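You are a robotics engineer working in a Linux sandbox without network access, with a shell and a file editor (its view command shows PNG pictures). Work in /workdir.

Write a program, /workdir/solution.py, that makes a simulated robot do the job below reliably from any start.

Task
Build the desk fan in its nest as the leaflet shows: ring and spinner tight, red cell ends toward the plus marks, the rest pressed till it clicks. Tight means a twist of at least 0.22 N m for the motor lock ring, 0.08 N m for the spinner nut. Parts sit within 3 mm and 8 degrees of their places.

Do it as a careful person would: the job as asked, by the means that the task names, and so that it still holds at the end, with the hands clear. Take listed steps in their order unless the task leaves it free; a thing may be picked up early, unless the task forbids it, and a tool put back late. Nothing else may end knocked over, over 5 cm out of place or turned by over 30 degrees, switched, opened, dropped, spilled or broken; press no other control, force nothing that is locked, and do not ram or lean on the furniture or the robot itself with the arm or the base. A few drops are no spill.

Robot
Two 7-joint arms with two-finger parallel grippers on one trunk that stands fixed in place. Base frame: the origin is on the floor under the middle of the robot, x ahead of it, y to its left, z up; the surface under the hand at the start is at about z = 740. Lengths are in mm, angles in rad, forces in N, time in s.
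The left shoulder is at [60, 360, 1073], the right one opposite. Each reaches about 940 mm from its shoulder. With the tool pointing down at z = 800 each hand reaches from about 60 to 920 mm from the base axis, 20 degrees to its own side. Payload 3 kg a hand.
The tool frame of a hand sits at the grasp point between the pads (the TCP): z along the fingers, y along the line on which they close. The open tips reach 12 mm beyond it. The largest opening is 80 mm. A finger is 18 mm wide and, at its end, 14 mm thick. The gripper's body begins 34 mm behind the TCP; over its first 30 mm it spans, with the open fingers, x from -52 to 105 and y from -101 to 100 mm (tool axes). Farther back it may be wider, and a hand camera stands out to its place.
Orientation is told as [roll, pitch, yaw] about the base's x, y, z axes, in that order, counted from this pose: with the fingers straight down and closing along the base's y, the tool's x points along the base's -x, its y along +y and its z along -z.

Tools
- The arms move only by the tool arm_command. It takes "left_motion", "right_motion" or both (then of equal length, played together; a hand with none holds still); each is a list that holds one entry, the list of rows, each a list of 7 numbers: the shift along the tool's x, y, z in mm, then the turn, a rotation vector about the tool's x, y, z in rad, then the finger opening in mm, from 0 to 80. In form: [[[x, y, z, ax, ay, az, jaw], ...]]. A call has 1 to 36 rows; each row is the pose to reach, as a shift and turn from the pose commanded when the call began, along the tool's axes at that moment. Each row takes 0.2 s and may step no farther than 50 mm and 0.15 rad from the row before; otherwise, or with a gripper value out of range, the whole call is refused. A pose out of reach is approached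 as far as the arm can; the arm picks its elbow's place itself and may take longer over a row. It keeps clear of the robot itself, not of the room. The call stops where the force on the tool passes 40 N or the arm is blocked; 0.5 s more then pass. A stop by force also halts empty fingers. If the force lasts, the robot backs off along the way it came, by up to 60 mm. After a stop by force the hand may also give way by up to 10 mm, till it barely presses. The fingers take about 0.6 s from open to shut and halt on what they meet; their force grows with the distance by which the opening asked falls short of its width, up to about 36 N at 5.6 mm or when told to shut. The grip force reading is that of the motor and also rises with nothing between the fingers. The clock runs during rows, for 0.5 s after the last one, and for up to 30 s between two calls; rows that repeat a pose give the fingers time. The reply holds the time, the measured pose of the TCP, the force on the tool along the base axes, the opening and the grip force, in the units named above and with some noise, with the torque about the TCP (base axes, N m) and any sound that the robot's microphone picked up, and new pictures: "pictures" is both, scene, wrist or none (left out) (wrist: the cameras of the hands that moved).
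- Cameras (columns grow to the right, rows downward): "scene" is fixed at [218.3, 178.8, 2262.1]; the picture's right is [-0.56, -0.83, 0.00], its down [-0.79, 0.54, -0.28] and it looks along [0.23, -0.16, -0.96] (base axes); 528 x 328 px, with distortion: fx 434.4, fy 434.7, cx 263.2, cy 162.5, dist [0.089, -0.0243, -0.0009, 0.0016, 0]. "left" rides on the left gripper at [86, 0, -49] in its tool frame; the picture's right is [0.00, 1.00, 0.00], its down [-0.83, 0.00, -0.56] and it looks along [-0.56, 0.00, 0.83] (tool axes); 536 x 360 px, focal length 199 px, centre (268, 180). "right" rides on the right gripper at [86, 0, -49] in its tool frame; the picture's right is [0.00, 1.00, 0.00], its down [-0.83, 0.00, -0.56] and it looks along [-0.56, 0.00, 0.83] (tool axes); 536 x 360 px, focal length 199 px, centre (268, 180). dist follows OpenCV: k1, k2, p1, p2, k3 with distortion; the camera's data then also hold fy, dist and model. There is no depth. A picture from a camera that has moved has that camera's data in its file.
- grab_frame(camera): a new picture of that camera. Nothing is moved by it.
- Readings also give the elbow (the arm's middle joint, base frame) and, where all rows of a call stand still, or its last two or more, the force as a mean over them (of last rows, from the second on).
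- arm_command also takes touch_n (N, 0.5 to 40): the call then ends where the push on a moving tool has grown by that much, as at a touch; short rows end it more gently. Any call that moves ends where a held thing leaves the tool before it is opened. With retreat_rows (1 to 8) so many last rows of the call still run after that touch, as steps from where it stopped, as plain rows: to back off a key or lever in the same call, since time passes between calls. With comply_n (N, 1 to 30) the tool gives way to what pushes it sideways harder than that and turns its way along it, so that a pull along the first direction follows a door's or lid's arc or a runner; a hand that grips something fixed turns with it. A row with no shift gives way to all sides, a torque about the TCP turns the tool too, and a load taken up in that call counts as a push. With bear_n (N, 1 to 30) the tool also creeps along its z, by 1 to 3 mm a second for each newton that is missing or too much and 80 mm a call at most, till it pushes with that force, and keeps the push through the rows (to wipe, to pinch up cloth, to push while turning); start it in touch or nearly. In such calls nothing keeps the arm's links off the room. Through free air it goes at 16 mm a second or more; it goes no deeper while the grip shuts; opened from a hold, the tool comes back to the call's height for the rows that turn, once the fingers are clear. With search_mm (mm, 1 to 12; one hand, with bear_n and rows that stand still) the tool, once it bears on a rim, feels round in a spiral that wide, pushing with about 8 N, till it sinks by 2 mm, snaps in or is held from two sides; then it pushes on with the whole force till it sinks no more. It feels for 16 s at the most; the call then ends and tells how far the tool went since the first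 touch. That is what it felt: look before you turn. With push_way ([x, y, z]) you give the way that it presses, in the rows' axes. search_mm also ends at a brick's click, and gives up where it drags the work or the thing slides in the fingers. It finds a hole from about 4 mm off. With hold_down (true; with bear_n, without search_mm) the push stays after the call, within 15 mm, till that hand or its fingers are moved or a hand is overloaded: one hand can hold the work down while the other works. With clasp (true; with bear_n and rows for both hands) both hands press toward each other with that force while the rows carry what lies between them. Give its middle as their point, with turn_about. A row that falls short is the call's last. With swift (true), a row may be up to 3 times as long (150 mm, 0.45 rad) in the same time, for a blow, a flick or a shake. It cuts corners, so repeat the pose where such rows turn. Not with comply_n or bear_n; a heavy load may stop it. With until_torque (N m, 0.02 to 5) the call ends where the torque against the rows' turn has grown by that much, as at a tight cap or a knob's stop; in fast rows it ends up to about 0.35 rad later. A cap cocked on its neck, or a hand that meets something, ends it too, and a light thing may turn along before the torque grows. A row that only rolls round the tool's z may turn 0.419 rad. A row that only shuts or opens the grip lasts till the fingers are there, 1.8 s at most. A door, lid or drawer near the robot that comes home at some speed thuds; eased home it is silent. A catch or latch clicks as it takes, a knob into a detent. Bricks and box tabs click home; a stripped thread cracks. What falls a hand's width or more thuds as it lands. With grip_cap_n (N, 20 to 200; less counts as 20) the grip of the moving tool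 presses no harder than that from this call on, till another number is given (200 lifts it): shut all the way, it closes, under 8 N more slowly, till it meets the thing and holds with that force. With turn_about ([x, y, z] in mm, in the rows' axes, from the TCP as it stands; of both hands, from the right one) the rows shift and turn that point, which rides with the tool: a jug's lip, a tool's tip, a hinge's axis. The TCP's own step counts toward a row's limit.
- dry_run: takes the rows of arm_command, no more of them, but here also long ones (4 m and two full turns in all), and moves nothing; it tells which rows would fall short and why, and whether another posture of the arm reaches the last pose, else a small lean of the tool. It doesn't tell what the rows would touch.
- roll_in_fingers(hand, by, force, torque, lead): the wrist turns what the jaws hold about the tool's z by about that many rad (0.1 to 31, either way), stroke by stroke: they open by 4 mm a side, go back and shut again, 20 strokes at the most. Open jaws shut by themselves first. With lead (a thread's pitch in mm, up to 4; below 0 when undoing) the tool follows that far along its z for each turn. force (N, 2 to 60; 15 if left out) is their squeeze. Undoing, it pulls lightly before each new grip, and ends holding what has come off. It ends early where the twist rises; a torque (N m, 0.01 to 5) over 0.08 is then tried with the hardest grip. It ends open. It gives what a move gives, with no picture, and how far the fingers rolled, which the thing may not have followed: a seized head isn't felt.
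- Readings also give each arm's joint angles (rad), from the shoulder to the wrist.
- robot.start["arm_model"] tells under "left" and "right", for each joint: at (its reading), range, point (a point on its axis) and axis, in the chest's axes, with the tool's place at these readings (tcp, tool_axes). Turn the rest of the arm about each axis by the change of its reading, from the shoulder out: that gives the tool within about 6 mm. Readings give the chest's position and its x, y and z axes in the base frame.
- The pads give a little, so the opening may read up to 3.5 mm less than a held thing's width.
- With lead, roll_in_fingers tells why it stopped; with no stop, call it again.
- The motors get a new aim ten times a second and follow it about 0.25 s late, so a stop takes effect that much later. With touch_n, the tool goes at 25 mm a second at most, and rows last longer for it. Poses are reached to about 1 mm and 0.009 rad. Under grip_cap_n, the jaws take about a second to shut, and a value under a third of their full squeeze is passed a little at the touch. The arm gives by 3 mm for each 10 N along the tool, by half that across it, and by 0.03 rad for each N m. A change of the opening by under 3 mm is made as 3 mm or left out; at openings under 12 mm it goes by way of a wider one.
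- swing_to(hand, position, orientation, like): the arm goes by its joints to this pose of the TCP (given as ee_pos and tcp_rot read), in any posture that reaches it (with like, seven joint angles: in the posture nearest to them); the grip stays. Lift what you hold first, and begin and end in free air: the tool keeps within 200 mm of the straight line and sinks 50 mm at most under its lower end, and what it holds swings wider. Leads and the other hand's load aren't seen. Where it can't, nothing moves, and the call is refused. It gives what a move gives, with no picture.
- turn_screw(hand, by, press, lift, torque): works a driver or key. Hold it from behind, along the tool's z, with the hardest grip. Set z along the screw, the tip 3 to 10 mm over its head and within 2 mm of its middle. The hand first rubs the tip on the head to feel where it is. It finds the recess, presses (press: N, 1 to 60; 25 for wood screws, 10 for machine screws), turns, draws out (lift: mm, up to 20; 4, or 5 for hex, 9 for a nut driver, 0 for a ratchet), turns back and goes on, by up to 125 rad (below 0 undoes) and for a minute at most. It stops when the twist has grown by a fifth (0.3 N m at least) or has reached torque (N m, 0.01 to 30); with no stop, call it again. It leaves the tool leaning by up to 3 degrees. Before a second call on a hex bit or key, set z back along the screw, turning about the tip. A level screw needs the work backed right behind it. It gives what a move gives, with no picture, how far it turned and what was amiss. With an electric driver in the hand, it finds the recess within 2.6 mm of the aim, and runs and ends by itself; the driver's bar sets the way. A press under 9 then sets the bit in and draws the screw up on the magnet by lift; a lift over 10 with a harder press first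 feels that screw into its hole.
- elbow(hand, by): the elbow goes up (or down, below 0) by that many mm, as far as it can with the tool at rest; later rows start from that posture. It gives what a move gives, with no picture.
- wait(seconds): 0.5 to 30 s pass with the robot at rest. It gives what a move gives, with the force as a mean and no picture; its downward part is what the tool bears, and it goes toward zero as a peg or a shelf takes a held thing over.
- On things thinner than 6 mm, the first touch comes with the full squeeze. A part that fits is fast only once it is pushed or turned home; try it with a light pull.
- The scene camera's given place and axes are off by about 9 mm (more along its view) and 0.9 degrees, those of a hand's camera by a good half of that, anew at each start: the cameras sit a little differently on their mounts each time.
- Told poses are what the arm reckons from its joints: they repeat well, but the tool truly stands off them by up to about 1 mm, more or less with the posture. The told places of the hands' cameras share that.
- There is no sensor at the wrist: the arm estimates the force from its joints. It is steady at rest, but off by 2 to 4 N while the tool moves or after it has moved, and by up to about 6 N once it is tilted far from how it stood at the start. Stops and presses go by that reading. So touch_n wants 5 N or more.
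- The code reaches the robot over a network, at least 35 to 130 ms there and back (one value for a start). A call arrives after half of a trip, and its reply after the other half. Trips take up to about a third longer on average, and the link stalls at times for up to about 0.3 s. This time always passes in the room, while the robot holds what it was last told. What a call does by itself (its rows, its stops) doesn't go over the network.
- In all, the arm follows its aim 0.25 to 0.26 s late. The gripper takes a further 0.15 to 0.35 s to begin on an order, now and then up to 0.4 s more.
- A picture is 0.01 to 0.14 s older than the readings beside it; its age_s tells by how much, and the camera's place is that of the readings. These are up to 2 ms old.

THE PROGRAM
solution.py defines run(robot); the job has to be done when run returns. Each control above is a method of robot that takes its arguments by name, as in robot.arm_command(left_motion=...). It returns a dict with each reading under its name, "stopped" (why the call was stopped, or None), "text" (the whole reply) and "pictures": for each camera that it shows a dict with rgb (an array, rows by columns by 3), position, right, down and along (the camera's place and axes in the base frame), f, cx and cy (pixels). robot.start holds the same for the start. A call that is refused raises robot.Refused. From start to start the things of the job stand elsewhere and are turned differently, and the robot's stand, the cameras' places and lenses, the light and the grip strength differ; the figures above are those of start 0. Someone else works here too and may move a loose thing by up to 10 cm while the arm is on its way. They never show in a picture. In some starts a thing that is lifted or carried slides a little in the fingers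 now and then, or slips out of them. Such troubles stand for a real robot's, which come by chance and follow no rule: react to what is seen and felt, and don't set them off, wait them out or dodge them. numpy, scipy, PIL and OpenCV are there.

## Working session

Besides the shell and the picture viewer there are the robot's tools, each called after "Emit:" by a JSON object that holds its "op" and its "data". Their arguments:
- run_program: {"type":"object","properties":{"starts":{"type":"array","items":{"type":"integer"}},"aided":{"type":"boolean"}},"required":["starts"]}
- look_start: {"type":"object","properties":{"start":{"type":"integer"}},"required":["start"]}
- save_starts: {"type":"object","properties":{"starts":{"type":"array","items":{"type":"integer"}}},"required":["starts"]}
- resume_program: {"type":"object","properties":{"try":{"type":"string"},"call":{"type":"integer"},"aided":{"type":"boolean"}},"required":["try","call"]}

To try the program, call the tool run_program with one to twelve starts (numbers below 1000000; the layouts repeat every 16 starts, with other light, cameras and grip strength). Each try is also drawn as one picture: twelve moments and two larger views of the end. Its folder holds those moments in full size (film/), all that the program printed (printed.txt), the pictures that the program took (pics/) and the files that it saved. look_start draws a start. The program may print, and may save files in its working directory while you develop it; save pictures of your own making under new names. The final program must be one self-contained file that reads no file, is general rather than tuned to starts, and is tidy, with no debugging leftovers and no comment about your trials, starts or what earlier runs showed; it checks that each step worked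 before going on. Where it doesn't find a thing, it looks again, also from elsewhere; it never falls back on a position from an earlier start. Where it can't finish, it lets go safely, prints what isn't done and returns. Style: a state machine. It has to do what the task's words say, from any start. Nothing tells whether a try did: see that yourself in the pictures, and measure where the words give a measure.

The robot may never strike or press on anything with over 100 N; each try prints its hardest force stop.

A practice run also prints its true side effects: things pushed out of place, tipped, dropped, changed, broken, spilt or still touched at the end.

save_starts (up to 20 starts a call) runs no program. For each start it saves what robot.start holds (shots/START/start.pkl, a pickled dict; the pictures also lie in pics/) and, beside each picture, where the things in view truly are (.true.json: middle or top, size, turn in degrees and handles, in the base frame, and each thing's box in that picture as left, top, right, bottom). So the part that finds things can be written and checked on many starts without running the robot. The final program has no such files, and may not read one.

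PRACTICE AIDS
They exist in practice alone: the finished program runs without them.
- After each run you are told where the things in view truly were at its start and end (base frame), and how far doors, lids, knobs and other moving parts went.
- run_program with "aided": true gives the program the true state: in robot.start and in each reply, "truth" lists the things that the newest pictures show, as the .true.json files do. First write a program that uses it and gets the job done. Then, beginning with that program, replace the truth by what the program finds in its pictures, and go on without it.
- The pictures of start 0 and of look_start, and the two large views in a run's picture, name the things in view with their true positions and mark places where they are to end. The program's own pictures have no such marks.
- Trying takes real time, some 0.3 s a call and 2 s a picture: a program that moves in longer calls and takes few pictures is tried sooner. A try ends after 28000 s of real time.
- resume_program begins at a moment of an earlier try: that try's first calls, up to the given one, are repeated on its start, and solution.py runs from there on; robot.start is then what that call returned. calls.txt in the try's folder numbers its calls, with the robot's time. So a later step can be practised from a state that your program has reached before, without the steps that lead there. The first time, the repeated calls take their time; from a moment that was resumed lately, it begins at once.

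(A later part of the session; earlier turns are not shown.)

```bash
cd /workdir; sed -n '66,70p;103,109p' runs/025_start108/calls.txt | cut -c1-400; sed -n '355,372p' runs/025_start105/trace.txt | cut -c1-330; echo; sed -n '335,356p' runs/025_start105/trace.txt | cut -c1-260
```

```text
66 141.8 s arm_command
67 143.4 s arm_command
68 145.1 s arm_command
69 146.5 s arm_command
70 148.2 s arm_command
103 230.6 s arm_command
104 231.5 s arm_command
105 233.1 s arm_command
106 234.8 s arm_command
107 236.7 s arm_command
108 238.3 s arm_command
109 243.1 s arm_command
322 take_out:centre_cap r t=803.7 n=1  p=[537.2, 129.9, 886.5] r=[-0.005, 0.004, 1.574] F=[0.7, 1.6, -0.1] Tz=-0.35 w=38.1 q3=0.38 
323 take_out:centre_cap r t=806.0 n=9 {'touch_n': 12} p=[536.5, 130.9, 851.7] r=[0.002, 0.002, 1.574] F=[1.5, 1.4, 1.0] Tz=-0.06 w=38.1 q3=0.365 
324 take_out:centre_cap r t=806.9 n=1 {'touch_n': 12} p=[536.8, 130.8, 846.7] r=[0.002, 0.002, 1.574] F=[2.5, 2.2, 0.2] Tz=0.02 w=38.1 q3=0.361 
325 take_out:centre_cap r t=808.4 n=3  p=[536.7, 130.6, 846.8] r=[0.002, -0.004, 1.581] F=[1.4, 1.5, 0.3] Tz=-0.09 w=28.8 q3=0.365 
# SETBACK take_out it has stuck, and is taken out again
326 carry:centre_cap r t=809.2 n=1  p=[536.2, 129.9, 860.7] r=[0.002, -0.004, 1.581] F=[1.2, 1.5, -0.8] Tz=-0.16 w=28.8 q3=0.374 H=105.9 
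327 carry:centre_cap r t=811.4 n=9  p=[336.1, 213.2, 861.0] r=[-0.003, 0.0, 2.344] F=[2.3, 1.8, 1.0] Tz=-0.17 w=0.0 q3=0.564 H=106.2 stopped in row 9 (right hand): the held thing left the tool; the commanded pose is now the measured one
# SETBACK carry the part slipped out of the fingers
# SETBACK recover the part slipped out of the fingers
328 recover:centre_cap r t=812.8 n=3  p=[335.8, 213.4, 861.1] r=[-0.003, 0.0, 2.344] F=[1.6, 1.7, 0.6] Tz=-0.2 w=8.1 q3=0.565 
329 recover:centre_cap r t=813.7 n=2  p=[335.7, 213.0, 930.3] r=[-0.003, 0.0, 2.344] F=[1.8, 1.0, -1.1] Tz=-0.3 w=8.1 q3=0.632 
330 recover:centre_cap r t=818.3 n=20  p=[400.1, -559.5, 1049.5] r=[0.002, -0.002, 0.0] F=[0.8, 2.1, 0.8] Tz=-0.31 w=80.0 q3=-0.005 
331 recover:centre_cap r t=819.9 n=0  p=[400.4, -560.1, 1050.0] r=[-0.002, -0.002, 0.0] F=[2.1, 0.3, 0.1] Tz=-0.13 w=80.0 q3=-0.538 
332 survey:centre_cap l t=822.5 n=10 {'pictures': 'wrist'} p=[290.0, 290.4, 1029.7] r=[0.005, 0.302, 0.002] F=[1.0, 2.3, -0.4] Tz=0.03 w=80.0 q3=0.588 
333 survey:centre_cap l t=824.6 n=8 {'pictures': 'wrist'} p=[491.1, 290.4, 1029.9] r=[0.005, 0.302, 0.0] F=[0.3, 2.8, -1.4] Tz=0.12 w=80.0 q3=0.827 
334 survey:centre_cap l t=827.2 n=10 {'pictures': 'wrist'} p=[491.8, 569.7, 1029.2] r=[0.002, 0.302, -0.001] F=[0.9, 1.9, -0.5] Tz=0.07 w=80.0 q3=0.492 
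335 survey:centre_cap l t=829.4 n=8 {'pictures': 'wrist'} p=[291.4, 570.5, 1029.8] r=[0.003, 0.3, -0.002] F=[0.5, 0.6, 0.8] Tz=-0.03 w=80.0 q3=0.347 
336 survey:centre_cap l t=831.0 n=5  p=[400.3, 559.5, 1050.0] r=[-0.002, 0.002, -0.002] F=[0.1, 0.8, -1.4] Tz=-0.07 w=80.0 q3=0.367 

305 insert:centre_cap r t=777.7 n=6 {'bear_n': 8} p=[537.5, 131.2, 844.1] r=[-0.006, -0.002, 1.576] F=[1.3, 1.3, 8.4] Tz=0.03 w=28.8 q3=0.36 H=2.3 
306 insert:centre_cap r t=779.9 n=8 {'bear_n': 14} p=[537.7, 131.3, 844.0] r=[-0.006, -0.002, 1.576] F=[-0.2, -0.2, 14.0] Tz=0.04 w=28.8 q3=0.36 H=2.2 
307 insert:centre_cap r t=781.9 n=3  p=[537.7, 131.2, 844.0] r=[-0.004, 0.0, 1.574] F=[2.5, 1.0, 0.3] Tz=-0.06 w=37.8 q3=0.36 
308 insert:centre_cap r t=783.4 n=5  p=[536.7, 130.3, 866.7] r=[-0.004, 0.0, 1.574] F=[1.7, 1.9, 0.1] Tz=-0.23 w=37.8 q3=0.374 
309 insert:centre_cap r t=784.1 n=1  p=[538.6, 131.9, 874.9] r=[-0.004, -0.002, 1.574] F=[0.9, 1.5, 1.1] Tz=-0.3 w=37.8 q3=0.377 
# press at [536.8 130.1 848.5] yaw 1.57 pitch 0.00
310 press:centre_cap r t=785.4 n=1  p=[536.9, 130.4, 871.1] r=[0.005, -0.002, 1.574] F=[2.0, 1.1, -1.0] Tz=-0.18 w=0.0 q3=0.379 
311 press:centre_cap r t=786.5 n=2 {'touch_n': 9} p=[537.2, 130.6, 858.3] r=[0.005, -0.002, 1.574] F=[2.5, 0.9, 1.1] Tz=-0.1 w=0.0 q3=0.372 
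312 press:centre_cap r t=789.0 n=10 {'bear_n': 8} p=[537.6, 130.3, 853.4] r=[0.003, -0.005, 1.574] F=[2.3, 1.7, 9.1] Tz=0.02 w=0.0 q3=0.368 
313 press:centre_cap r t=790.6 n=5  p=[536.3, 130.2, 879.1] r=[0.004, 0.004, 1.574] F=[0.6, 1.4, 0.0] Tz=-0.25 w=0.0 q3=0.38 
# press at [536.8 130.1 848.5] yaw 1.57 pitch 0.00
314 press:centre_cap r t=791.3 n=1  p=[536.8, 130.5, 870.0] r=[0.002, -0.006, 1.575] F=[1.2, 0.5, 0.9] Tz=0.02 w=0.0 q3=0.379 
315 press:centre_cap r t=792.4 n=2 {'touch_n': 9} p=[537.3, 130.4, 857.2] r=[0.002, -0.006, 1.575] F=[0.1, 0.3, 1.3] Tz=-0.13 w=0.0 q3=0.37 
316 press:centre_cap r t=794.9 n=10 {'bear_n': 8} p=[537.9, 130.5, 853.5] r=[0.002, -0.006, 1.575] F=[0.0, -0.7, 8.3] Tz=-0.15 w=0.0 q3=0.368 
317 press:centre_cap r t=796.5 n=5  p=[537.2, 130.0, 880.0] r=[0.002, -0.006, 1.575] F=[1.6, 1.7, -0.3] Tz=-0.19 w=0.0 q3=0.382 
# press at [536.8 130.1 848.5] yaw 1.58 pitch 0.00
318 press:centre_cap r t=797.2 n=1  p=[536.3, 130.7, 870.3] r=[-0.005, 0.005, 1.574] F=[1.0, 1.3, 0.1] Tz=-0.14 w=0.0 q3=0.372 
319 press:centre_cap r t=798.3 n=2 {'touch_n': 9} p=[537.0, 130.2, 857.2] r=[-0.005, 0.005, 1.574] F=[2.2, 0.8, 0.1] Tz=-0.09 w=0.0 q3=0.365 
320 press:centre_cap r t=800.9 n=10 {'bear_n': 8} p=[537.7, 130.8, 853.5] r=[-0.007, 0.004, 1.574] F=[1.0, 0.4, 8.1] Tz=-0.04 w=0.0 q3=0.361 
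321 press:centre_cap r t=802.4 n=5  p=[537.2, 129.9, 880.2] r=[-0.005, 0.004, 1.574] F=[2.2, 2.1, -0.1] Tz=-0.21 w=0.0 q3=0.377 
322 take_out:centre_cap r t=803.7 n=1  p=[537.2, 129.9, 886.5] r=[-0.005, 0.004, 1.574] F=[0.7, 1.6, -0.1] Tz=-0.35 w=38.1 q3=0.38 
323 take_out:centre_cap r t=806.0 n=9 {'touch_n': 12} p=[536.5, 130.9, 851.7] r=[0.002, 0.002, 1.574] F=[1.5, 1.4, 1.0] Tz=-0.06 w=38.1 q3=0.365 
```

```bash
cd /workdir; grep -n "guard" runs/025_start111/trace.txt | grep -v "inspect\|survey:" | cut -c1-250 | head -90; grep -n FORCE -i runs/025_start105/trace.txt | cut -c1-400
```

```text
60:# survey [(' guard', 0, 694, 253, 5.2), (' cover', 0, 706, 453, 1.5), ('k ring', 0, 779, -293, 1.5), (' motor', 0, 487, 118, 1.21), ('y cell', 0, 489, -309, 1.17), ('y cell', 0, 542, -405, 0.96), (' board', 0, 844, -182, 0.92), ('er nut', 0, 478, 
90:# survey [(' guard', 0, 694, 253, 4.7), (' cover', 0, 706, 453, 1.5), ('peller', 0, 574, -189, 1.08), ('k ring', 0, 778, -293, 1.5), ('y cell', 0, 488, -309, 1.2), (' motor', 0, 500, 109, 0.99), ('y cell', 0, 543, -405, 0.95), ('d knob', 0, 573, 1
228:209 choose:front_guard r t=660.4 n=2  p=[684.7, 29.1, 929.8] r=[0.0, -0.002, 1.175] F=[1.0, -1.1, -1.3] Tz=-0.05 w=0.0 q3=0.274 
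229:210 choose:front_guard r t=665.1 n=17  p=[402.7, -560.4, 1052.2] r=[-0.002, 0.005, 0.007] F=[2.5, -0.5, -0.9] Tz=-0.04 w=79.8 q3=-0.204 
231:211 measure:front_guard l t=669.0 n=16  p=[567.5, 10.2, 888.9] r=[-0.002, 0.0, -1.309] F=[-1.2, 0.3, 1.9] Tz=-0.07 w=80.0 q3=-0.298 
232:212 measure:front_guard l t=670.0 n=2 {'pictures': 'wrist'} p=[567.1, 11.3, 859.2] r=[-0.002, 0.0, -1.307] F=[2.6, -0.4, 3.5] Tz=0.0 w=80.0 q3=-0.278 
234:213 approach:front_guard l t=670.7 n=1  p=[567.0, 10.3, 890.1] r=[0.0, 0.0, -1.307] F=[-1.1, 0.3, 1.5] Tz=-0.05 w=80.0 q3=-0.288 
235:214 approach:front_guard l t=672.9 n=8  p=[713.2, 197.3, 890.6] r=[0.002, 0.003, -1.258] F=[1.4, -0.2, 1.0] Tz=-0.02 w=80.0 q3=-0.346 
236:215 approach:front_guard l t=674.0 n=3 {'pictures': 'wrist'} p=[712.7, 197.4, 827.4] r=[0.0, -0.002, -1.257] F=[1.1, -1.2, 2.3] Tz=-0.02 w=80.0 q3=-0.321 
237:216 approach:front_guard l t=675.2 n=3 {'pictures': 'wrist'} p=[694.6, 254.3, 818.4] r=[0.002, -0.004, -1.257] F=[1.9, -0.5, 1.2] Tz=0.08 w=80.0 q3=-0.319 
238:217 pick:front_guard l t=676.9 n=1  p=[694.8, 254.9, 803.8] r=[-0.002, 0.0, -1.258] F=[1.1, -0.2, 1.6] Tz=-0.06 w=58.0 q3=-0.309 
239:218 pick:front_guard l t=678.5 n=5 {'touch_n': 12} p=[695.1, 254.5, 788.6] r=[-0.002, 0.0, -1.258] F=[2.0, -0.4, 2.0] Tz=0.04 w=58.0 q3=-0.295 
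240:219 pick:front_guard l t=679.2 n=1 {'touch_n': 12} p=[695.4, 254.4, 784.7] r=[-0.002, 0.0, -1.258] F=[0.9, -1.0, 2.1] Tz=0.01 w=58.0 q3=-0.291 
241:220 pick:front_guard l t=680.8 n=3  p=[695.0, 254.9, 785.0] r=[0.0, 0.0, -1.258] F=[-1.2, -0.1, 3.8] Tz=0.01 w=40.5 q3=-0.291 
242:221 carry:front_guard l t=682.7 n=7  p=[695.2, 255.1, 869.1] r=[0.0, 0.0, -1.258] F=[0.6, -0.3, 0.5] Tz=-0.12 w=40.5 q3=-0.358 H=38.1 
243:222 carry:front_guard l t=685.1 n=9  p=[685.0, 28.7, 868.7] r=[-0.003, -0.002, -1.314] F=[0.4, 0.9, 1.1] Tz=-0.06 w=40.0 q3=-0.276 H=37.7 
244:223 insert:front_guard l t=685.8 n=1  p=[684.8, 28.8, 859.5] r=[0.004, 0.0, -1.313] F=[0.8, -1.3, 0.7] Tz=-0.09 w=40.0 q3=-0.272 H=28.5 
245:224 insert:front_guard l t=687.9 n=6 {'touch_n': 9} p=[685.3, 28.3, 850.8] r=[0.004, 0.0, -1.313] F=[0.4, -0.3, 2.7] Tz=0.08 w=40.0 q3=-0.267 H=19.8 stopped in row 6 (left hand): the force on the tool changed by as much as was asked; the commande
247:225 carry:front_guard l t=688.6 n=1  p=[685.4, 29.1, 869.7] r=[0.0, 0.005, -1.314] F=[0.6, 0.1, -0.8] Tz=-0.08 w=40.0 q3=-0.271 H=84.7 
248:226 carry:front_guard l t=691.0 n=9  p=[694.2, 255.4, 870.2] r=[0.0, 0.0, -1.257] F=[1.3, 1.5, 0.1] Tz=-0.01 w=40.0 q3=-0.339 H=85.2 
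249:227 set_down:front_guard l t=692.9 n=7  p=[695.0, 254.8, 799.6] r=[0.0, 0.0, -1.257] F=[-0.2, 2.1, 1.5] Tz=0.03 w=40.0 q3=-0.283 H=14.6 
250:228 set_down:front_guard l t=694.8 n=9 {'touch_n': 6} p=[694.7, 254.8, 791.7] r=[0.0, 0.0, -1.257] F=[-0.5, -0.1, 2.2] Tz=-0.01 w=40.0 q3=-0.274 H=6.7 stopped in row 7 (left hand): the force on the tool changed by as much as was asked; the comman
251:229 set_down:front_guard l t=696.4 n=3  p=[694.7, 254.7, 791.8] r=[0.0, 0.0, -1.257] F=[-0.4, -0.9, 1.9] Tz=0.0 w=58.0 q3=-0.274 
252:230 set_down:front_guard l t=697.9 n=5  p=[694.8, 254.8, 821.8] r=[0.0, 0.0, -1.257] F=[0.4, -0.6, 1.6] Tz=-0.08 w=58.0 q3=-0.288 
253:231 set_down:front_guard l t=699.5 n=3  p=[694.9, 254.8, 821.9] r=[0.0, 0.0, -1.257] F=[0.4, -0.5, 1.6] Tz=-0.09 w=66.0 q3=-0.288 
254:232 set_down:front_guard l t=701.0 n=5  p=[694.9, 255.5, 930.9] r=[0.002, -0.001, -1.257] F=[2.5, 0.3, 1.2] Tz=-0.08 w=66.0 q3=-0.326 
255:233 set_down:front_guard l t=704.1 n=12  p=[400.3, 560.2, 1051.1] r=[0.002, 0.004, 0.0] F=[0.0, -0.1, 0.5] Tz=-0.23 w=80.0 q3=-0.593 
256:234 set_down:front_guard l t=705.0 n=0  p=[400.3, 560.1, 1050.2] r=[0.003, 0.004, 0.0] F=[0.8, -0.1, 0.8] Tz=-0.04 w=80.0 q3=-0.55 
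266:# survey [(' guard', 0, 694, 254, 4.98), (' cover', 0, 706, 453, 1.5), (' board', 0, 844, -182, 1.21), ('y cell', 0, 489, -309, 1.14), ('y cell', 0, 543, -405, 1.1), ('d knob', 0, 572, 180, 0.75), ('ng cap', 0, 482, -39, 0.66), ('holder', 0, 614,
267:244 choose:front_guard r t=734.7 n=6  p=[399.8, -559.1, 1050.4] r=[0.002, -0.002, -0.003] F=[0.7, -0.1, -1.2] Tz=-0.03 w=79.8 q3=-0.099 
269:245 measure:front_guard l t=738.6 n=16  p=[565.7, 9.2, 890.0] r=[-0.002, 0.0, -1.318] F=[0.3, 0.6, 2.0] Tz=-0.1 w=80.0 q3=0.061 
270:246 measure:front_guard l t=739.5 n=2 {'pictures': 'wrist'} p=[566.3, 10.0, 860.0] r=[-0.002, 0.0, -1.316] F=[-1.0, 1.2, 2.0] Tz=-0.08 w=80.0 q3=0.031 
272:247 approach:front_guard l t=740.3 n=1  p=[565.8, 10.1, 889.6] r=[-0.002, 0.0, -1.316] F=[1.9, 0.7, 1.7] Tz=0.02 w=80.0 q3=0.035 
273:248 approach:front_guard l t=742.5 n=8  p=[715.8, 198.8, 890.1] r=[0.004, 0.003, -1.197] F=[0.0, -1.3, 1.6] Tz=-0.12 w=80.0 q3=-0.044 
274:249 approach:front_guard l t=743.6 n=3 {'pictures': 'wrist'} p=[715.6, 197.9, 828.4] r=[0.002, -0.003, -1.197] F=[0.3, 0.6, 0.5] Tz=0.05 w=80.0 q3=-0.058 
275:250 approach:front_guard l t=744.8 n=3 {'pictures': 'wrist'} p=[694.3, 253.8, 818.1] r=[0.002, -0.003, -1.195] F=[0.5, 0.2, 1.3] Tz=-0.07 w=80.0 q3=-0.059 
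276:251 pick:front_guard l t=746.5 n=1  p=[694.7, 255.0, 804.8] r=[0.002, -0.004, -1.188] F=[0.5, 0.3, 1.4] Tz=-0.04 w=58.0 q3=-0.059 
277:252 pick:front_guard l t=748.3 n=6 {'touch_n': 12} p=[694.4, 254.9, 788.9] r=[0.002, -0.004, -1.188] F=[0.2, 0.2, 2.4] Tz=0.03 w=58.0 q3=-0.054 
278:253 pick:front_guard l t=749.0 n=1 {'touch_n': 12} p=[695.0, 254.2, 784.1] r=[0.0, 0.007, -1.197] F=[1.9, -1.4, 1.8] Tz=-0.04 w=58.0 q3=-0.058 
279:254 pick:front_guard l t=750.6 n=3  p=[695.2, 254.3, 784.8] r=[0.002, 0.005, -1.198] F=[0.1, -0.7, 5.6] Tz=0.05 w=40.5 q3=-0.058 
280:255 carry:front_guard l t=752.5 n=7  p=[694.3, 255.0, 868.9] r=[-0.005, 0.003, -1.195] F=[1.3, -0.9, 0.9] Tz=-0.12 w=40.5 q3=-0.058 H=38.1 
281:256 carry:front_guard l t=754.9 n=9  p=[685.4, 28.1, 869.1] r=[0.0, 0.007, -1.316] F=[2.7, 0.5, -0.1] Tz=-0.13 w=40.0 q3=0.005 H=38.3 
282:257 insert:front_guard l t=755.6 n=1  p=[685.1, 27.6, 860.2] r=[0.002, 0.005, -1.316] F=[1.2, -0.3, 1.8] Tz=0.06 w=40.0 q3=0.007 H=29.4 
283:258 insert:front_guard l t=757.4 n=6 {'touch_n': 9} p=[685.1, 27.8, 848.6] r=[0.0, 0.005, -1.316] F=[-0.1, -0.6, 4.9] Tz=0.12 w=40.0 q3=0.007 H=17.8 
284:259 insert:front_guard l t=758.7 n=9 {'touch_n': 7} p=[685.2, 27.7, 848.6] r=[0.0, 0.005, -1.316] F=[-0.5, 0.4, 2.6] Tz=0.15 w=40.0 q3=0.009 H=17.8 stopped in row 4 (left hand): the force on the tool changed by as much as was asked; the commanded
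285:260 insert:front_guard l t=760.5 n=6 {'bear_n': 8} p=[685.3, 27.7, 848.6] r=[0.0, 0.004, -1.316] F=[0.1, -0.5, 5.9] Tz=0.16 w=40.0 q3=0.009 H=17.8 
287:261 carry:front_guard l t=761.4 n=2  p=[685.1, 27.9, 866.5] r=[0.0, 0.005, -1.316] F=[0.2, 0.6, 1.3] Tz=-0.12 w=40.0 q3=0.01 H=81.7 
288:262 carry:front_guard l t=763.8 n=9  p=[696.5, 254.0, 870.0] r=[0.007, 0.004, -1.202] F=[1.4, -0.2, 0.6] Tz=0.05 w=40.0 q3=-0.04 H=85.2 
289:263 set_down:front_guard l t=765.7 n=7  p=[696.4, 254.7, 798.9] r=[0.007, 0.004, -1.202] F=[0.6, -1.4, 0.1] Tz=-0.1 w=40.0 q3=-0.054 H=14.1 
290:264 set_down:front_guard l t=767.6 n=9 {'touch_n': 6} p=[695.9, 254.7, 789.7] r=[0.007, 0.004, -1.202] F=[0.6, -0.8, 3.8] Tz=-0.1 w=40.0 q3=-0.052 H=4.9 stopped in row 7 (left hand): the force on the tool changed by as much as was asked; the comm
291:265 set_down:front_guard l t=769.1 n=3  p=[695.9, 254.7, 789.7] r=[0.005, 0.004, -1.203] F=[0.6, -1.0, 3.4] Tz=-0.09 w=58.0 q3=-0.052 
292:266 set_down:front_guard l t=770.7 n=5  p=[696.0, 254.7, 819.8] r=[0.005, 0.004, -1.203] F=[2.2, 1.0, 1.7] Tz=-0.07 w=58.0 q3=-0.052 
293:267 set_down:front_guard l t=772.2 n=3  p=[696.1, 254.8, 819.8] r=[-0.003, 0.004, -1.202] F=[0.6, 1.2, 0.9] Tz=-0.01 w=66.0 q3=-0.051 
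294:268 set_down:front_guard l t=773.8 n=5  p=[695.8, 254.4, 930.2] r=[-0.002, 0.004, -1.202] F=[0.8, 1.5, 1.7] Tz=-0.01 w=66.0 q3=-0.049 
295:269 set_down:front_guard l t=776.8 n=12  p=[399.5, 559.8, 1050.0] r=[-0.004, -0.002, 0.004] F=[0.6, 1.6, 1.8] Tz=-0.07 w=80.0 q3=-0.339 
296:270 set_down:front_guard l t=777.8 n=0  p=[399.4, 560.2, 1050.4] r=[-0.004, 0.0, 0.002] F=[1.6, 0.0, 2.8] Tz=-0.01 w=80.0 q3=-0.538 
306:# survey [(' guard', 0, 695, 254, 5.15), (' cover', 0, 706, 453, 1.5), ('y cell', 0, 488, -309, 1.38), (' board', 0, 844, -182, 1.12), ('y cell', 0, 543, -405, 0.9), ('d knob', 0, 573, 179, 0.74), ('ng cap', 0, 460, 233, 0.72), ('ng cap', 0, 482,
307:280 choose:front_guard r t=807.9 n=8  p=[399.5, -560.5, 1050.0] r=[0.0, -0.004, 0.001] F=[1.0, -0.8, 1.1] Tz=-0.11 w=79.8 q3=0.016 
309:281 measure:front_guard l t=811.6 n=16  p=[565.7, 9.0, 889.2] r=[0.0, 0.003, -1.316] F=[1.4, -0.9, 3.2] Tz=0.16 w=80.0 q3=0.068 
310:282 measure:front_guard l t=812.6 n=2 {'pictures': 'wrist'} p=[566.4, 10.5, 860.1] r=[0.0, 0.004, -1.314] F=[1.4, 0.4, 2.0] Tz=-0.04 w=80.0 q3=0.031 
312:283 approach:front_guard l t=813.3 n=1  p=[566.2, 10.2, 889.4] r=[0.0, 0.004, -1.314] F=[2.4, 0.3, 1.0] Tz=-0.09 w=80.0 q3=0.037 
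313:284 approach:front_guard l t=815.5 n=8  p=[720.3, 199.9, 889.7] r=[-0.002, -0.002, -1.145] F=[1.3, -0.7, 0.6] Tz=-0.17 w=80.0 q3=-0.045 
314:285 approach:front_guard l t=816.6 n=3 {'pictures': 'wrist'} p=[720.3, 199.5, 828.4] r=[0.0, -0.002, -1.145] F=[-0.2, -0.5, 3.0] Tz=0.01 w=80.0 q3=-0.037 
315:286 approach:front_guard l t=817.8 n=3 {'pictures': 'wrist'} p=[695.4, 254.1, 818.1] r=[0.0, -0.002, -1.145] F=[1.0, 0.1, 1.3] Tz=-0.07 w=80.0 q3=-0.066 
316:287 pick:front_guard l t=819.6 n=1  p=[695.7, 255.0, 803.9] r=[0.0, -0.002, -1.145] F=[0.3, -1.4, 1.7] Tz=0.07 w=58.0 q3=-0.063 
317:288 pick:front_guard l t=821.1 n=5 {'touch_n': 12} p=[695.7, 255.1, 789.0] r=[0.0, -0.002, -1.145] F=[-0.2, 0.0, 2.2] Tz=-0.02 w=58.0 q3=-0.059 
318:289 pick:front_guard l t=822.1 n=2 {'touch_n': 12} p=[695.8, 254.9, 784.0] r=[0.0, -0.002, -1.145] F=[1.1, 1.7, 2.8] Tz=0.01 w=58.0 q3=-0.059 
319:290 pick:front_guard l t=824.0 n=3  p=[696.3, 254.6, 784.8] r=[0.003, -0.002, -1.145] F=[0.8, 1.4, 7.6] Tz=0.0 w=40.5 q3=-0.059 
320:291 carry:front_guard l t=825.9 n=7  p=[695.4, 255.0, 868.8] r=[0.001, -0.002, -1.145] F=[3.0, 0.5, 0.8] Tz=-0.06 w=40.5 q3=-0.063 H=38.0 
321:292 carry:front_guard l t=828.3 n=9  p=[686.2, 28.3, 869.2] r=[0.003, 0.0, -1.316] F=[0.8, 0.5, 1.5] Tz=0.04 w=40.5 q3=0.035 H=38.4 
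322:293 insert:front_guard l t=829.0 n=1  p=[686.1, 27.9, 860.0] r=[0.003, -0.002, -1.316] F=[0.4, -2.4, 0.9] Tz=-0.06 w=40.5 q3=0.012 H=29.2 
323:294 insert:front_guard l t=830.8 n=6 {'touch_n': 9} p=[686.1, 28.6, 846.4] r=[0.003, 0.0, -1.316] F=[-0.7, -0.5, 1.4] Tz=-0.06 w=40.5 q3=0.012 H=15.6 
324:295 insert:front_guard l t=833.1 n=9 {'touch_n': 7} p=[685.2, 28.0, 830.8] r=[0.003, -0.002, -1.316] F=[0.0, 0.8, 4.0] Tz=0.09 w=40.5 q3=0.014 H=0.0 
325:296 insert:front_guard l t=834.9 n=6 {'bear_n': 8} p=[685.9, 27.9, 830.9] r=[0.002, -0.002, -1.316] F=[-0.4, 1.7, 6.4] Tz=0.15 w=40.5 q3=0.014 H=0.1 
326:297 insert:front_guard l t=837.0 n=8 {'bear_n': 12.0} p=[686.0, 27.9, 830.8] r=[0.001, -0.002, -1.319] F=[-3.4, 3.1, 12.3] Tz=-0.36 w=40.5 q3=0.016 H=0.0 
327:298 insert:front_guard l t=839.0 n=3  p=[686.0, 27.9, 830.8] r=[0.001, 0.0, -1.319] F=[0.4, -0.1, 2.1] Tz=0.01 w=49.5 q3=0.016 
328:299 insert:front_guard l t=840.5 n=5  p=[685.7, 27.8, 854.3] r=[0.0, 0.0, -1.319] F=[0.0, -0.6, 1.6] Tz=0.01 w=49.5 q3=0.019 
329:300 insert:front_guard l t=841.3 n=1  p=[685.9, 27.9, 861.4] r=[0.002, -0.001, -1.314] F=[0.6, -0.1, 2.7] Tz=-0.06 w=49.5 q3=0.019 
331:301 press:front_guard l t=842.6 n=1  p=[685.2, 28.8, 866.6] r=[0.003, -0.004, -1.319] F=[0.4, -1.4, -0.2] Tz=-0.11 w=0.0 q3=0.021 
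332:302 press:front_guard l t=843.7 n=2 {'touch_n': 9} p=[685.3, 28.9, 854.1] r=[0.003, -0.004, -1.319] F=[1.2, -0.8, 2.7] Tz=-0.03 w=0.0 q3=0.021 
333:303 press:front_guard l t=846.2 n=10 {'bear_n': 8} p=[685.4, 29.0, 843.9] r=[0.003, -0.004, -1.319] F=[-2.2, -0.5, 8.1] Tz=-0.05 w=0.0 q3=0.023 
334:304 press:front_guard l t=847.8 n=5  p=[685.3, 29.0, 870.5] r=[0.003, -0.004, -1.319] F=[0.3, -0.2, -0.3] Tz=-0.05 w=0.0 q3=0.026 
85:78 insert:fan_motor r t=158.7 n=9 {'touch_n': 7} p=[537.3, 130.9, 791.0] r=[0.007, 0.002, -0.002] F=[1.3, 0.4, 1.2] Tz=0.0 w=27.3 q3=0.054 H=12.9 stopped in row 6 (right hand): the force on the tool changed by as much as was asked; the commanded pose now lies on the row's line, as far along as the tool got
89:82 insert:fan_motor r t=163.7 n=9 {'touch_n': 7} p=[537.6, 131.1, 790.7] r=[-0.002, -0.003, 0.005] F=[0.7, 0.8, 0.2] Tz=-0.19 w=27.3 q3=0.049 H=12.6 stopped in row 5 (right hand): the force on the tool changed by as much as was asked; the commanded pose now lies on the row's line, as far along as the tool got
94:87 insert:fan_motor r t=171.0 n=9 {'touch_n': 7} p=[535.4, 130.7, 788.8] r=[0.005, 0.005, -0.002] F=[0.3, 0.4, 0.5] Tz=0.0 w=27.3 q3=0.056 H=10.7 stopped in row 6 (right hand): the force on the tool changed by as much as was asked; the commanded pose now lies on the row's line, as far along as the tool got
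122:112 screw:motor_lock_ring r t=250.9 n=0 {'by': 9.42477796076938, 'force': 30, 'lead': 2, 'torque': 0.3} p=[534.9, 129.8, 776.0] r=[0.0, -0.002, 1.564] F=[0.9, 1.1, 0.6] Tz=-0.1 w=66.0 q3=0.319 fingers rolled: 9.425 | strokes: 5
124:114 screw:motor_lock_ring r t=292.4 n=0 {'by': 9.42477796076938, 'force': 30, 'lead': 2, 'torque': 0.3} p=[535.2, 129.6, 773.7] r=[0.002, -0.009, 1.569] F=[1.7, 1.7, -0.3] Tz=-0.23 w=66.0 q3=0.333 fingers rolled: 9.425 | strokes: 5
126:116 screw:motor_lock_ring r t=305.8 n=0 {'by': 9.42477796076938, 'force': 30, 'lead': 2, 'torque': 0.3} p=[534.8, 128.9, 773.7] r=[0.002, -0.002, 1.301] F=[1.2, 0.8, 0.9] Tz=-0.2 w=66.0 q3=0.283 fingers rolled: 0.192 | strokes: 2 | stopped: the twist at the wrist rose to the torque asked for
128:118 screw:motor_lock_ring r t=319.1 n=0 {'by': 9.42477796076938, 'force': 30, 'lead': 2, 'torque': 0.3} p=[534.5, 127.8, 774.4] r=[0.0, -0.003, 1.52] F=[1.8, 1.2, 0.4] Tz=-0.18 w=66.0 q3=0.321 fingers rolled: 0.035 | strokes: 2 | stopped: the twist at the wrist rose to the torque asked for
181:165 screw:spinner_nut l t=428.1 n=0 {'by': 9.42477796076938, 'force': 20, 'lead': 1, 'torque': 0.12} p=[535.9, 130.8, 820.1] r=[-0.01, 0.004, 1.834] F=[-0.9, 0.7, -0.6] Tz=0.0 w=39.1 q3=0.871 fingers rolled: 9.425 | strokes: 4
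184:168 screw:spinner_nut l t=465.2 n=0 {'by': 9.42477796076938, 'force': 20, 'lead': 1, 'torque': 0.12} p=[534.9, 131.7, 818.4] r=[-0.007, 0.004, 1.829] F=[0.0, 0.5, -2.9] Tz=0.11 w=39.1 q3=0.878 fingers rolled: 9.425 | strokes: 4
187:171 screw:spinner_nut l t=502.8 n=0 {'by': 9.42477796076938, 'force': 20, 'lead': 1, 'torque': 0.12} p=[535.0, 129.8, 816.6] r=[-0.005, 0.0, 1.824] F=[0.2, 0.0, -0.4] Tz=-0.1 w=39.1 q3=0.88 fingers rolled: 9.425 | strokes: 4
190:174 screw:spinner_nut l t=547.7 n=0 {'by': 9.42477796076938, 'force': 20, 'lead': 1, 'torque': 0.12} p=[535.3, 129.8, 815.2] r=[-0.005, -0.01, 3.017] F=[-0.2, 1.3, -1.5] Tz=-0.08 w=39.1 q3=0.696 fingers rolled: 8.587 | strokes: 5 | stopped: the twist at the wrist rose to the torque asked for
192:176 screw:spinner_nut l t=564.0 n=0 {'by': 9.42477796076938, 'force': 20, 'lead': 1, 'torque': 0.12} p=[535.3, 130.2, 815.3] r=[0.002, -0.002, -1.356] F=[-1.8, 0.5, -0.7] Tz=-0.13 w=39.1 q3=0.347 fingers rolled: 0.035 | strokes: 2 | stopped: the twist at the wrist rose to the torque asked for
216:197 insert:front_guard l t=595.6 n=9 {'touch_n': 7} p=[536.1, 129.7, 842.3] r=[0.002, 0.0, -1.314] F=[-0.6, 1.8, -1.6] Tz=-0.08 w=40.6 q3=0.36 H=11.1 stopped in row 5 (left hand): the force on the tool changed by as much as was asked; the commanded pose now lies on the row's line, as far along as the tool got
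287:261 insert:retaining_cap l t=697.8 n=7 {'touch_n': 7} p=[474.6, 191.3, 810.9] r=[0.0, -0.007, -0.786] F=[-0.9, 1.0, 0.9] Tz=-0.04 w=14.9 q3=0.29 H=5.6 stopped in row 6 (left hand): the force on the tool changed by as much as was asked; the commanded pose now lies on the row's line, as far along as the tool got
411:372 insert:centre_cap r t=908.4 n=6 {'touch_n': 7} p=[536.5, 130.7, 845.5] r=[0.002, 0.002, 1.571] F=[0.9, 1.2, 0.6] Tz=-0.09 w=28.8 q3=0.623 H=4.1 stopped in row 6 (right hand): the force on the tool changed by as much as was asked; the commanded pose now lies on the row's line, as far along as the tool got
499:451 insert:speed_board r t=1049.8 n=7 {'touch_n': 7} p=[413.1, 131.2, 786.9] r=[-0.002, 0.004, 0.004] F=[1.5, 1.8, 0.4] Tz=-0.2 w=5.0 q3=0.634 H=4.7 stopped in row 7 (right hand): the force on the tool changed by as much as was asked; the commanded pose now lies on the row's line, as far along as the tool got
537:485 press:foot_cover l t=1113.1 n=8 {'bear_n': 30} p=[412.7, 153.6, 788.5] r=[0.0, 0.0, -0.002] F=[0.0, 1.1, -0.3] Tz=0.03 w=9.9 q3=0.311 heard: snap | stopped in row 3 (left hand): the force on the tool passed its limit at 40 N (the readings are from after the stop); the commanded pose is now the measured one
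```

```bash
cd /workdir; cat dev/build.sh; cat > tmp/exp1.py <<'EOF'
import numpy as np
JAW=0.0
def run(robot):
    n=4
    pace=np.r_[0.35,0.7,np.ones(n-2),0.7,0.35]
    rows=[[0,0,float(-71*s),0,0,0,JAW] for s in np.cumsum(pace)/pace.sum()]
    r=robot.arm_command(right_motion=[rows],pictures='both')
    def show(r):
        print(r['clock'],r['right_ee_pos'],r['right_grip_width'],r.get('heard'),r['stopped'])
        print([t for t in r.get('truth',[]) if 'motor' in t['name'] and 'ring' not in t['name']])
    show(r)
    for k in range(3):
        r=robot.grab_frame(camera='right'); show(r)
EOF
cp tmp/exp1.py solution.py
```

```text
cd /workdir; cat src/p*.py "$@" > solution.py; python3 -m pyflakes solution.py 2>/dev/null | head; python3 -c "import solution"
```

Emit:
{"op": "resume_program", "data": {"try": "025_start108", "call": 105, "aided": true}}

```text
start 108: the program crashed; ended at 235 s after 2 calls; force stops 0; side effects: df motor on the floor; picture: runs/026_start108/film.png
truly, at the start (base frame, mm): fan motor middle [373.0, 239.0, 769.0], turned 147.0 degrees; fan propeller middle [643.0, -38.0, 750.0], turned -77.0 degrees; front guard middle [646.0, 389.0, 763.0], turned 7.0 degrees; speed board middle [375.0, -157.0, 756.0], turned 81.0 degrees; motor lock ring middle [474.0, -290.0, 750.0], turned 48.0 degrees; spinner nut middle [411.0, 25.0, 747.0], turned 1.0 degrees; centre cap middle [467.0, 424.0, 745.0], turned -80.0 degrees; retaining cap middle [468.0, 615.0, 746.0], turned -166.0 degrees; retaining cap middle [361.0, 123.0, 746.0], turned 68.0 degrees; retaining cap middle [360.0, 8.0, 746.0], turned 40.0 degrees; retaining cap middle [453.0, 562.0, 746.0], turned -43.0 degrees; battery cell middle [475.0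, -4.0, 749.0], turned -49.0 degrees; battery cell middle [449.0, -82.0, 749.0], turned 150.0 degrees; foot cover middle [632.0, 552.0, 750.0], turned 160.0 degrees; speed knob middle [458.0, 349.0, 748.0], turned 134.0 degrees; desk fan cell holder middle [515.0, -165.0, 745.0], turned -90.0 degrees
truly, at the end (base frame, mm): fan motor middle [210.0, 249.0, 170.0], turned 2.0 degrees; fan propeller middle [643.0, -38.0, 750.0], turned -77.0 degrees; front guard middle [646.0, 389.0, 763.0], turned 7.0 degrees; speed board middle [375.0, -157.0, 756.0], turned 81.0 degrees; motor lock ring middle [474.0, -290.0, 750.0], turned 48.0 degrees; spinner nut middle [411.0, 25.0, 747.0], turned 1.0 degrees; centre cap middle [467.0, 424.0, 745.0], turned -80.0 degrees; retaining cap middle [468.0, 615.0, 746.0], turned -166.0 degrees; retaining cap middle [361.0, 123.0, 746.0], turned 68.0 degrees; retaining cap middle [360.0, 8.0, 746.0], turned 40.0 degrees; retaining cap middle [453.0, 562.0, 746.0], turned -43.0 degrees; battery cell middle [475.0, -4.0, 749.0], turned -49.0 degrees; battery cell middle [449.0, -82.0, 749.0], turned 150.0 degrees; foot cover middle [632.0, 552.0, 750.0], turned 160.0 degrees; speed knob middle [458.0, 349.0, 748.0], turned 134.0 degrees; desk fan body middle [548.0, 180.0, 773.0], turned -90.0 degrees
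234.8 [371.5, 239.5, 839.4] 0.0 None stopped in row 6 (right hand): the held thing left the tool; the commanded pose is now the measured one
[{'name': 'fan motor', 'centre': [283.0, 238.0, 652.0], 'size': [28.0, 34.0, 58.0], 'yaw': 80.0, 'tilt': 105, 'foot_top_z': [629.0, 676.0]}]
Traceback (most recent call last):
  File "solution.py", line 13, in run
    r=robot.grab_frame(camera='right'); show(r)
                                        ~~~~^^^
  File "solution.py", line 9, in show
    print(r['clock'],r['right_ee_pos'],r['right_grip_width'],r.get('heard'),r['stopped'])
          ~^^^^^^^^^
KeyError: 'clock'
```

```bash
cd /workdir; cat > tmp/exp1.py <<'EOF'
import numpy as np
JAW=21.0
def run(robot):
    n=4
    pace=np.r_[0.35,0.7,np.ones(n-2),0.7,0.35]
    rows=[[0,0,float(-71*s),0,0,0,JAW] for s in np.cumsum(pace)/pace.sum()]
    r=robot.arm_command(right_motion=[rows],pictures='both')
    def show(r):
        print(r['clock'],r['right_ee_pos'],r['right_grip_width'],r['right_grasp_force'],r.get('heard'),r['stopped'])
        print([t for t in r.get('truth',[]) if 'motor' in t['name'] and 'ring' not in t['name']])
    show(r)
    r=robot.arm_command(right_motion=[[[0,0,0,0,0,0,JAW]]],pictures='both'); show(r)
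EOF
cp tmp/exp1.py solution.py
```

```text
(no output)
```

Emit:
{"op": "resume_program", "data": {"try": "025_start108", "call": 105, "aided": true}}

```text
start 108: the program ran to its end; ended at 236 s after 2 calls; force stops 0; side effects: df motor is still touched; picture: runs/027_start108/film.png
truly, at the start (base frame, mm): fan motor middle [373.0, 239.0, 769.0], turned 147.0 degrees; fan propeller middle [643.0, -38.0, 750.0], turned -77.0 degrees; front guard middle [646.0, 389.0, 763.0], turned 7.0 degrees; speed board middle [375.0, -157.0, 756.0], turned 81.0 degrees; motor lock ring middle [474.0, -290.0, 750.0], turned 48.0 degrees; spinner nut middle [411.0, 25.0, 747.0], turned 1.0 degrees; centre cap middle [467.0, 424.0, 745.0], turned -80.0 degrees; retaining cap middle [468.0, 615.0, 746.0], turned -166.0 degrees; retaining cap middle [361.0, 123.0, 746.0], turned 68.0 degrees; retaining cap middle [360.0, 8.0, 746.0], turned 40.0 degrees; retaining cap middle [453.0, 562.0, 746.0], turned -43.0 degrees; battery cell middle [475.0, -4.0, 749.0], turned -49.0 degrees; battery cell middle [449.0, -82.0, 749.0], turned 150.0 degrees; foot cover middle [632.0, 552.0, 750.0], turned 160.0 degrees; speed knob middle [458.0, 349.0, 748.0], turned 134.0 degrees; desk fan cell holder middle [515.0, -165.0, 745.0], turned -90.0 degrees
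truly, at the end (base frame, mm): fan motor middle [372.0, 241.0, 840.0], turned 152.0 degrees; fan propeller middle [643.0, -38.0, 750.0], turned -77.0 degrees; front guard middle [646.0, 389.0, 763.0], turned 7.0 degrees; speed board middle [375.0, -157.0, 756.0], turned 81.0 degrees; motor lock ring middle [474.0, -290.0, 750.0], turned 48.0 degrees; centre cap middle [467.0, 424.0, 745.0], turned -80.0 degrees; retaining cap middle [468.0, 615.0, 746.0], turned -166.0 degrees; retaining cap middle [361.0, 123.0, 746.0], turned 68.0 degrees; retaining cap middle [453.0, 562.0, 746.0], turned -43.0 degrees; battery cell middle [475.0, -4.0, 749.0], turned -49.0 degrees; foot cover middle [632.0, 552.0, 750.0], turned 160.0 degrees; speed knob middle [458.0, 349.0, 748.0], turned 134.0 degrees; desk fan body middle [548.0, 180.0, 773.0], turned -90.0 degrees
235.0 [371.6, 239.2, 839.3] 27.5 27.0 None None
[{'name': 'fan motor', 'centre': [373.0, 240.0, 840.0], 'size': [28.0, 34.0, 58.0], 'yaw': 152.0, 'tilt': 0, 'foot_top_z': [811.0, 869.0]}]
235.8 [371.4, 239.5, 839.8] 27.5 27.2 None None
[{'name': 'fan motor', 'centre': [372.0, 241.0, 840.0], 'size': [28.0, 34.0, 58.0], 'yaw': 152.0, 'tilt': 0, 'foot_top_z': [811.0, 869.0]}]
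```

```bash
cd /workdir; sh dev/build.sh dev/trace.py; for d in runs/0[12]*; do n=$(grep -c "slipped" $d/printed.txt); b=$(grep -c "is built" $d/printed.txt); echo -n "${d#runs/}:$b/$n "; done
```

```text
010_start41:0/0 010_start57:0/0 010_start9:0/0 011_start2:0/0 011_start8:0/0 012_start0:1/1 012_start1:1/0 012_start11:0/0 012_start3:1/0 012_start5:0/0 012_start8:1/0 013_start10:0/0 013_start12:0/0 013_start13:0/0 013_start14:0/0 013_start15:0/0 013_start2:0/0 013_start4:0/0 013_start6:0/0 013_start7:0/0 013_start9:0/0 014_start14:0/0 014_start7:0/0 015_start11:1/0 015_start14:0/0 015_start5:1/0 015_start7:1/0 016_start14:0/0 016_start19:1/0 016_start22:0/0 016_start29:1/0 017_start14:0/0 018_start14:1/0 018_start16:1/0 018_start17:1/0 018_start18:1/1 018_start20:1/0 018_start21:1/0 018_start22:1/0 018_start23:1/0 019_start2:0/0 019_start3:0/0 020_start2:0/0 020_start3:1/0 021_start2:0/0 021_start5:0/0 022_start4:0/0 022_start5:0/0 022_start6:0/0 022_start7:0/1 023_start4:1/0 023_start5:0/0 024_start8:1/0 025_start100:1/0 025_start101:1/1 025_start102:1/0 025_start103:1/0 025_start104:1/0 025_start105:1/1 025_start106:1/0 025_start107:1/0 025_start108:0/2 025_start109:1/1 025_start110:1/0 025_start111:1/2 026_start108:0/0 027_start108:0/0 
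```

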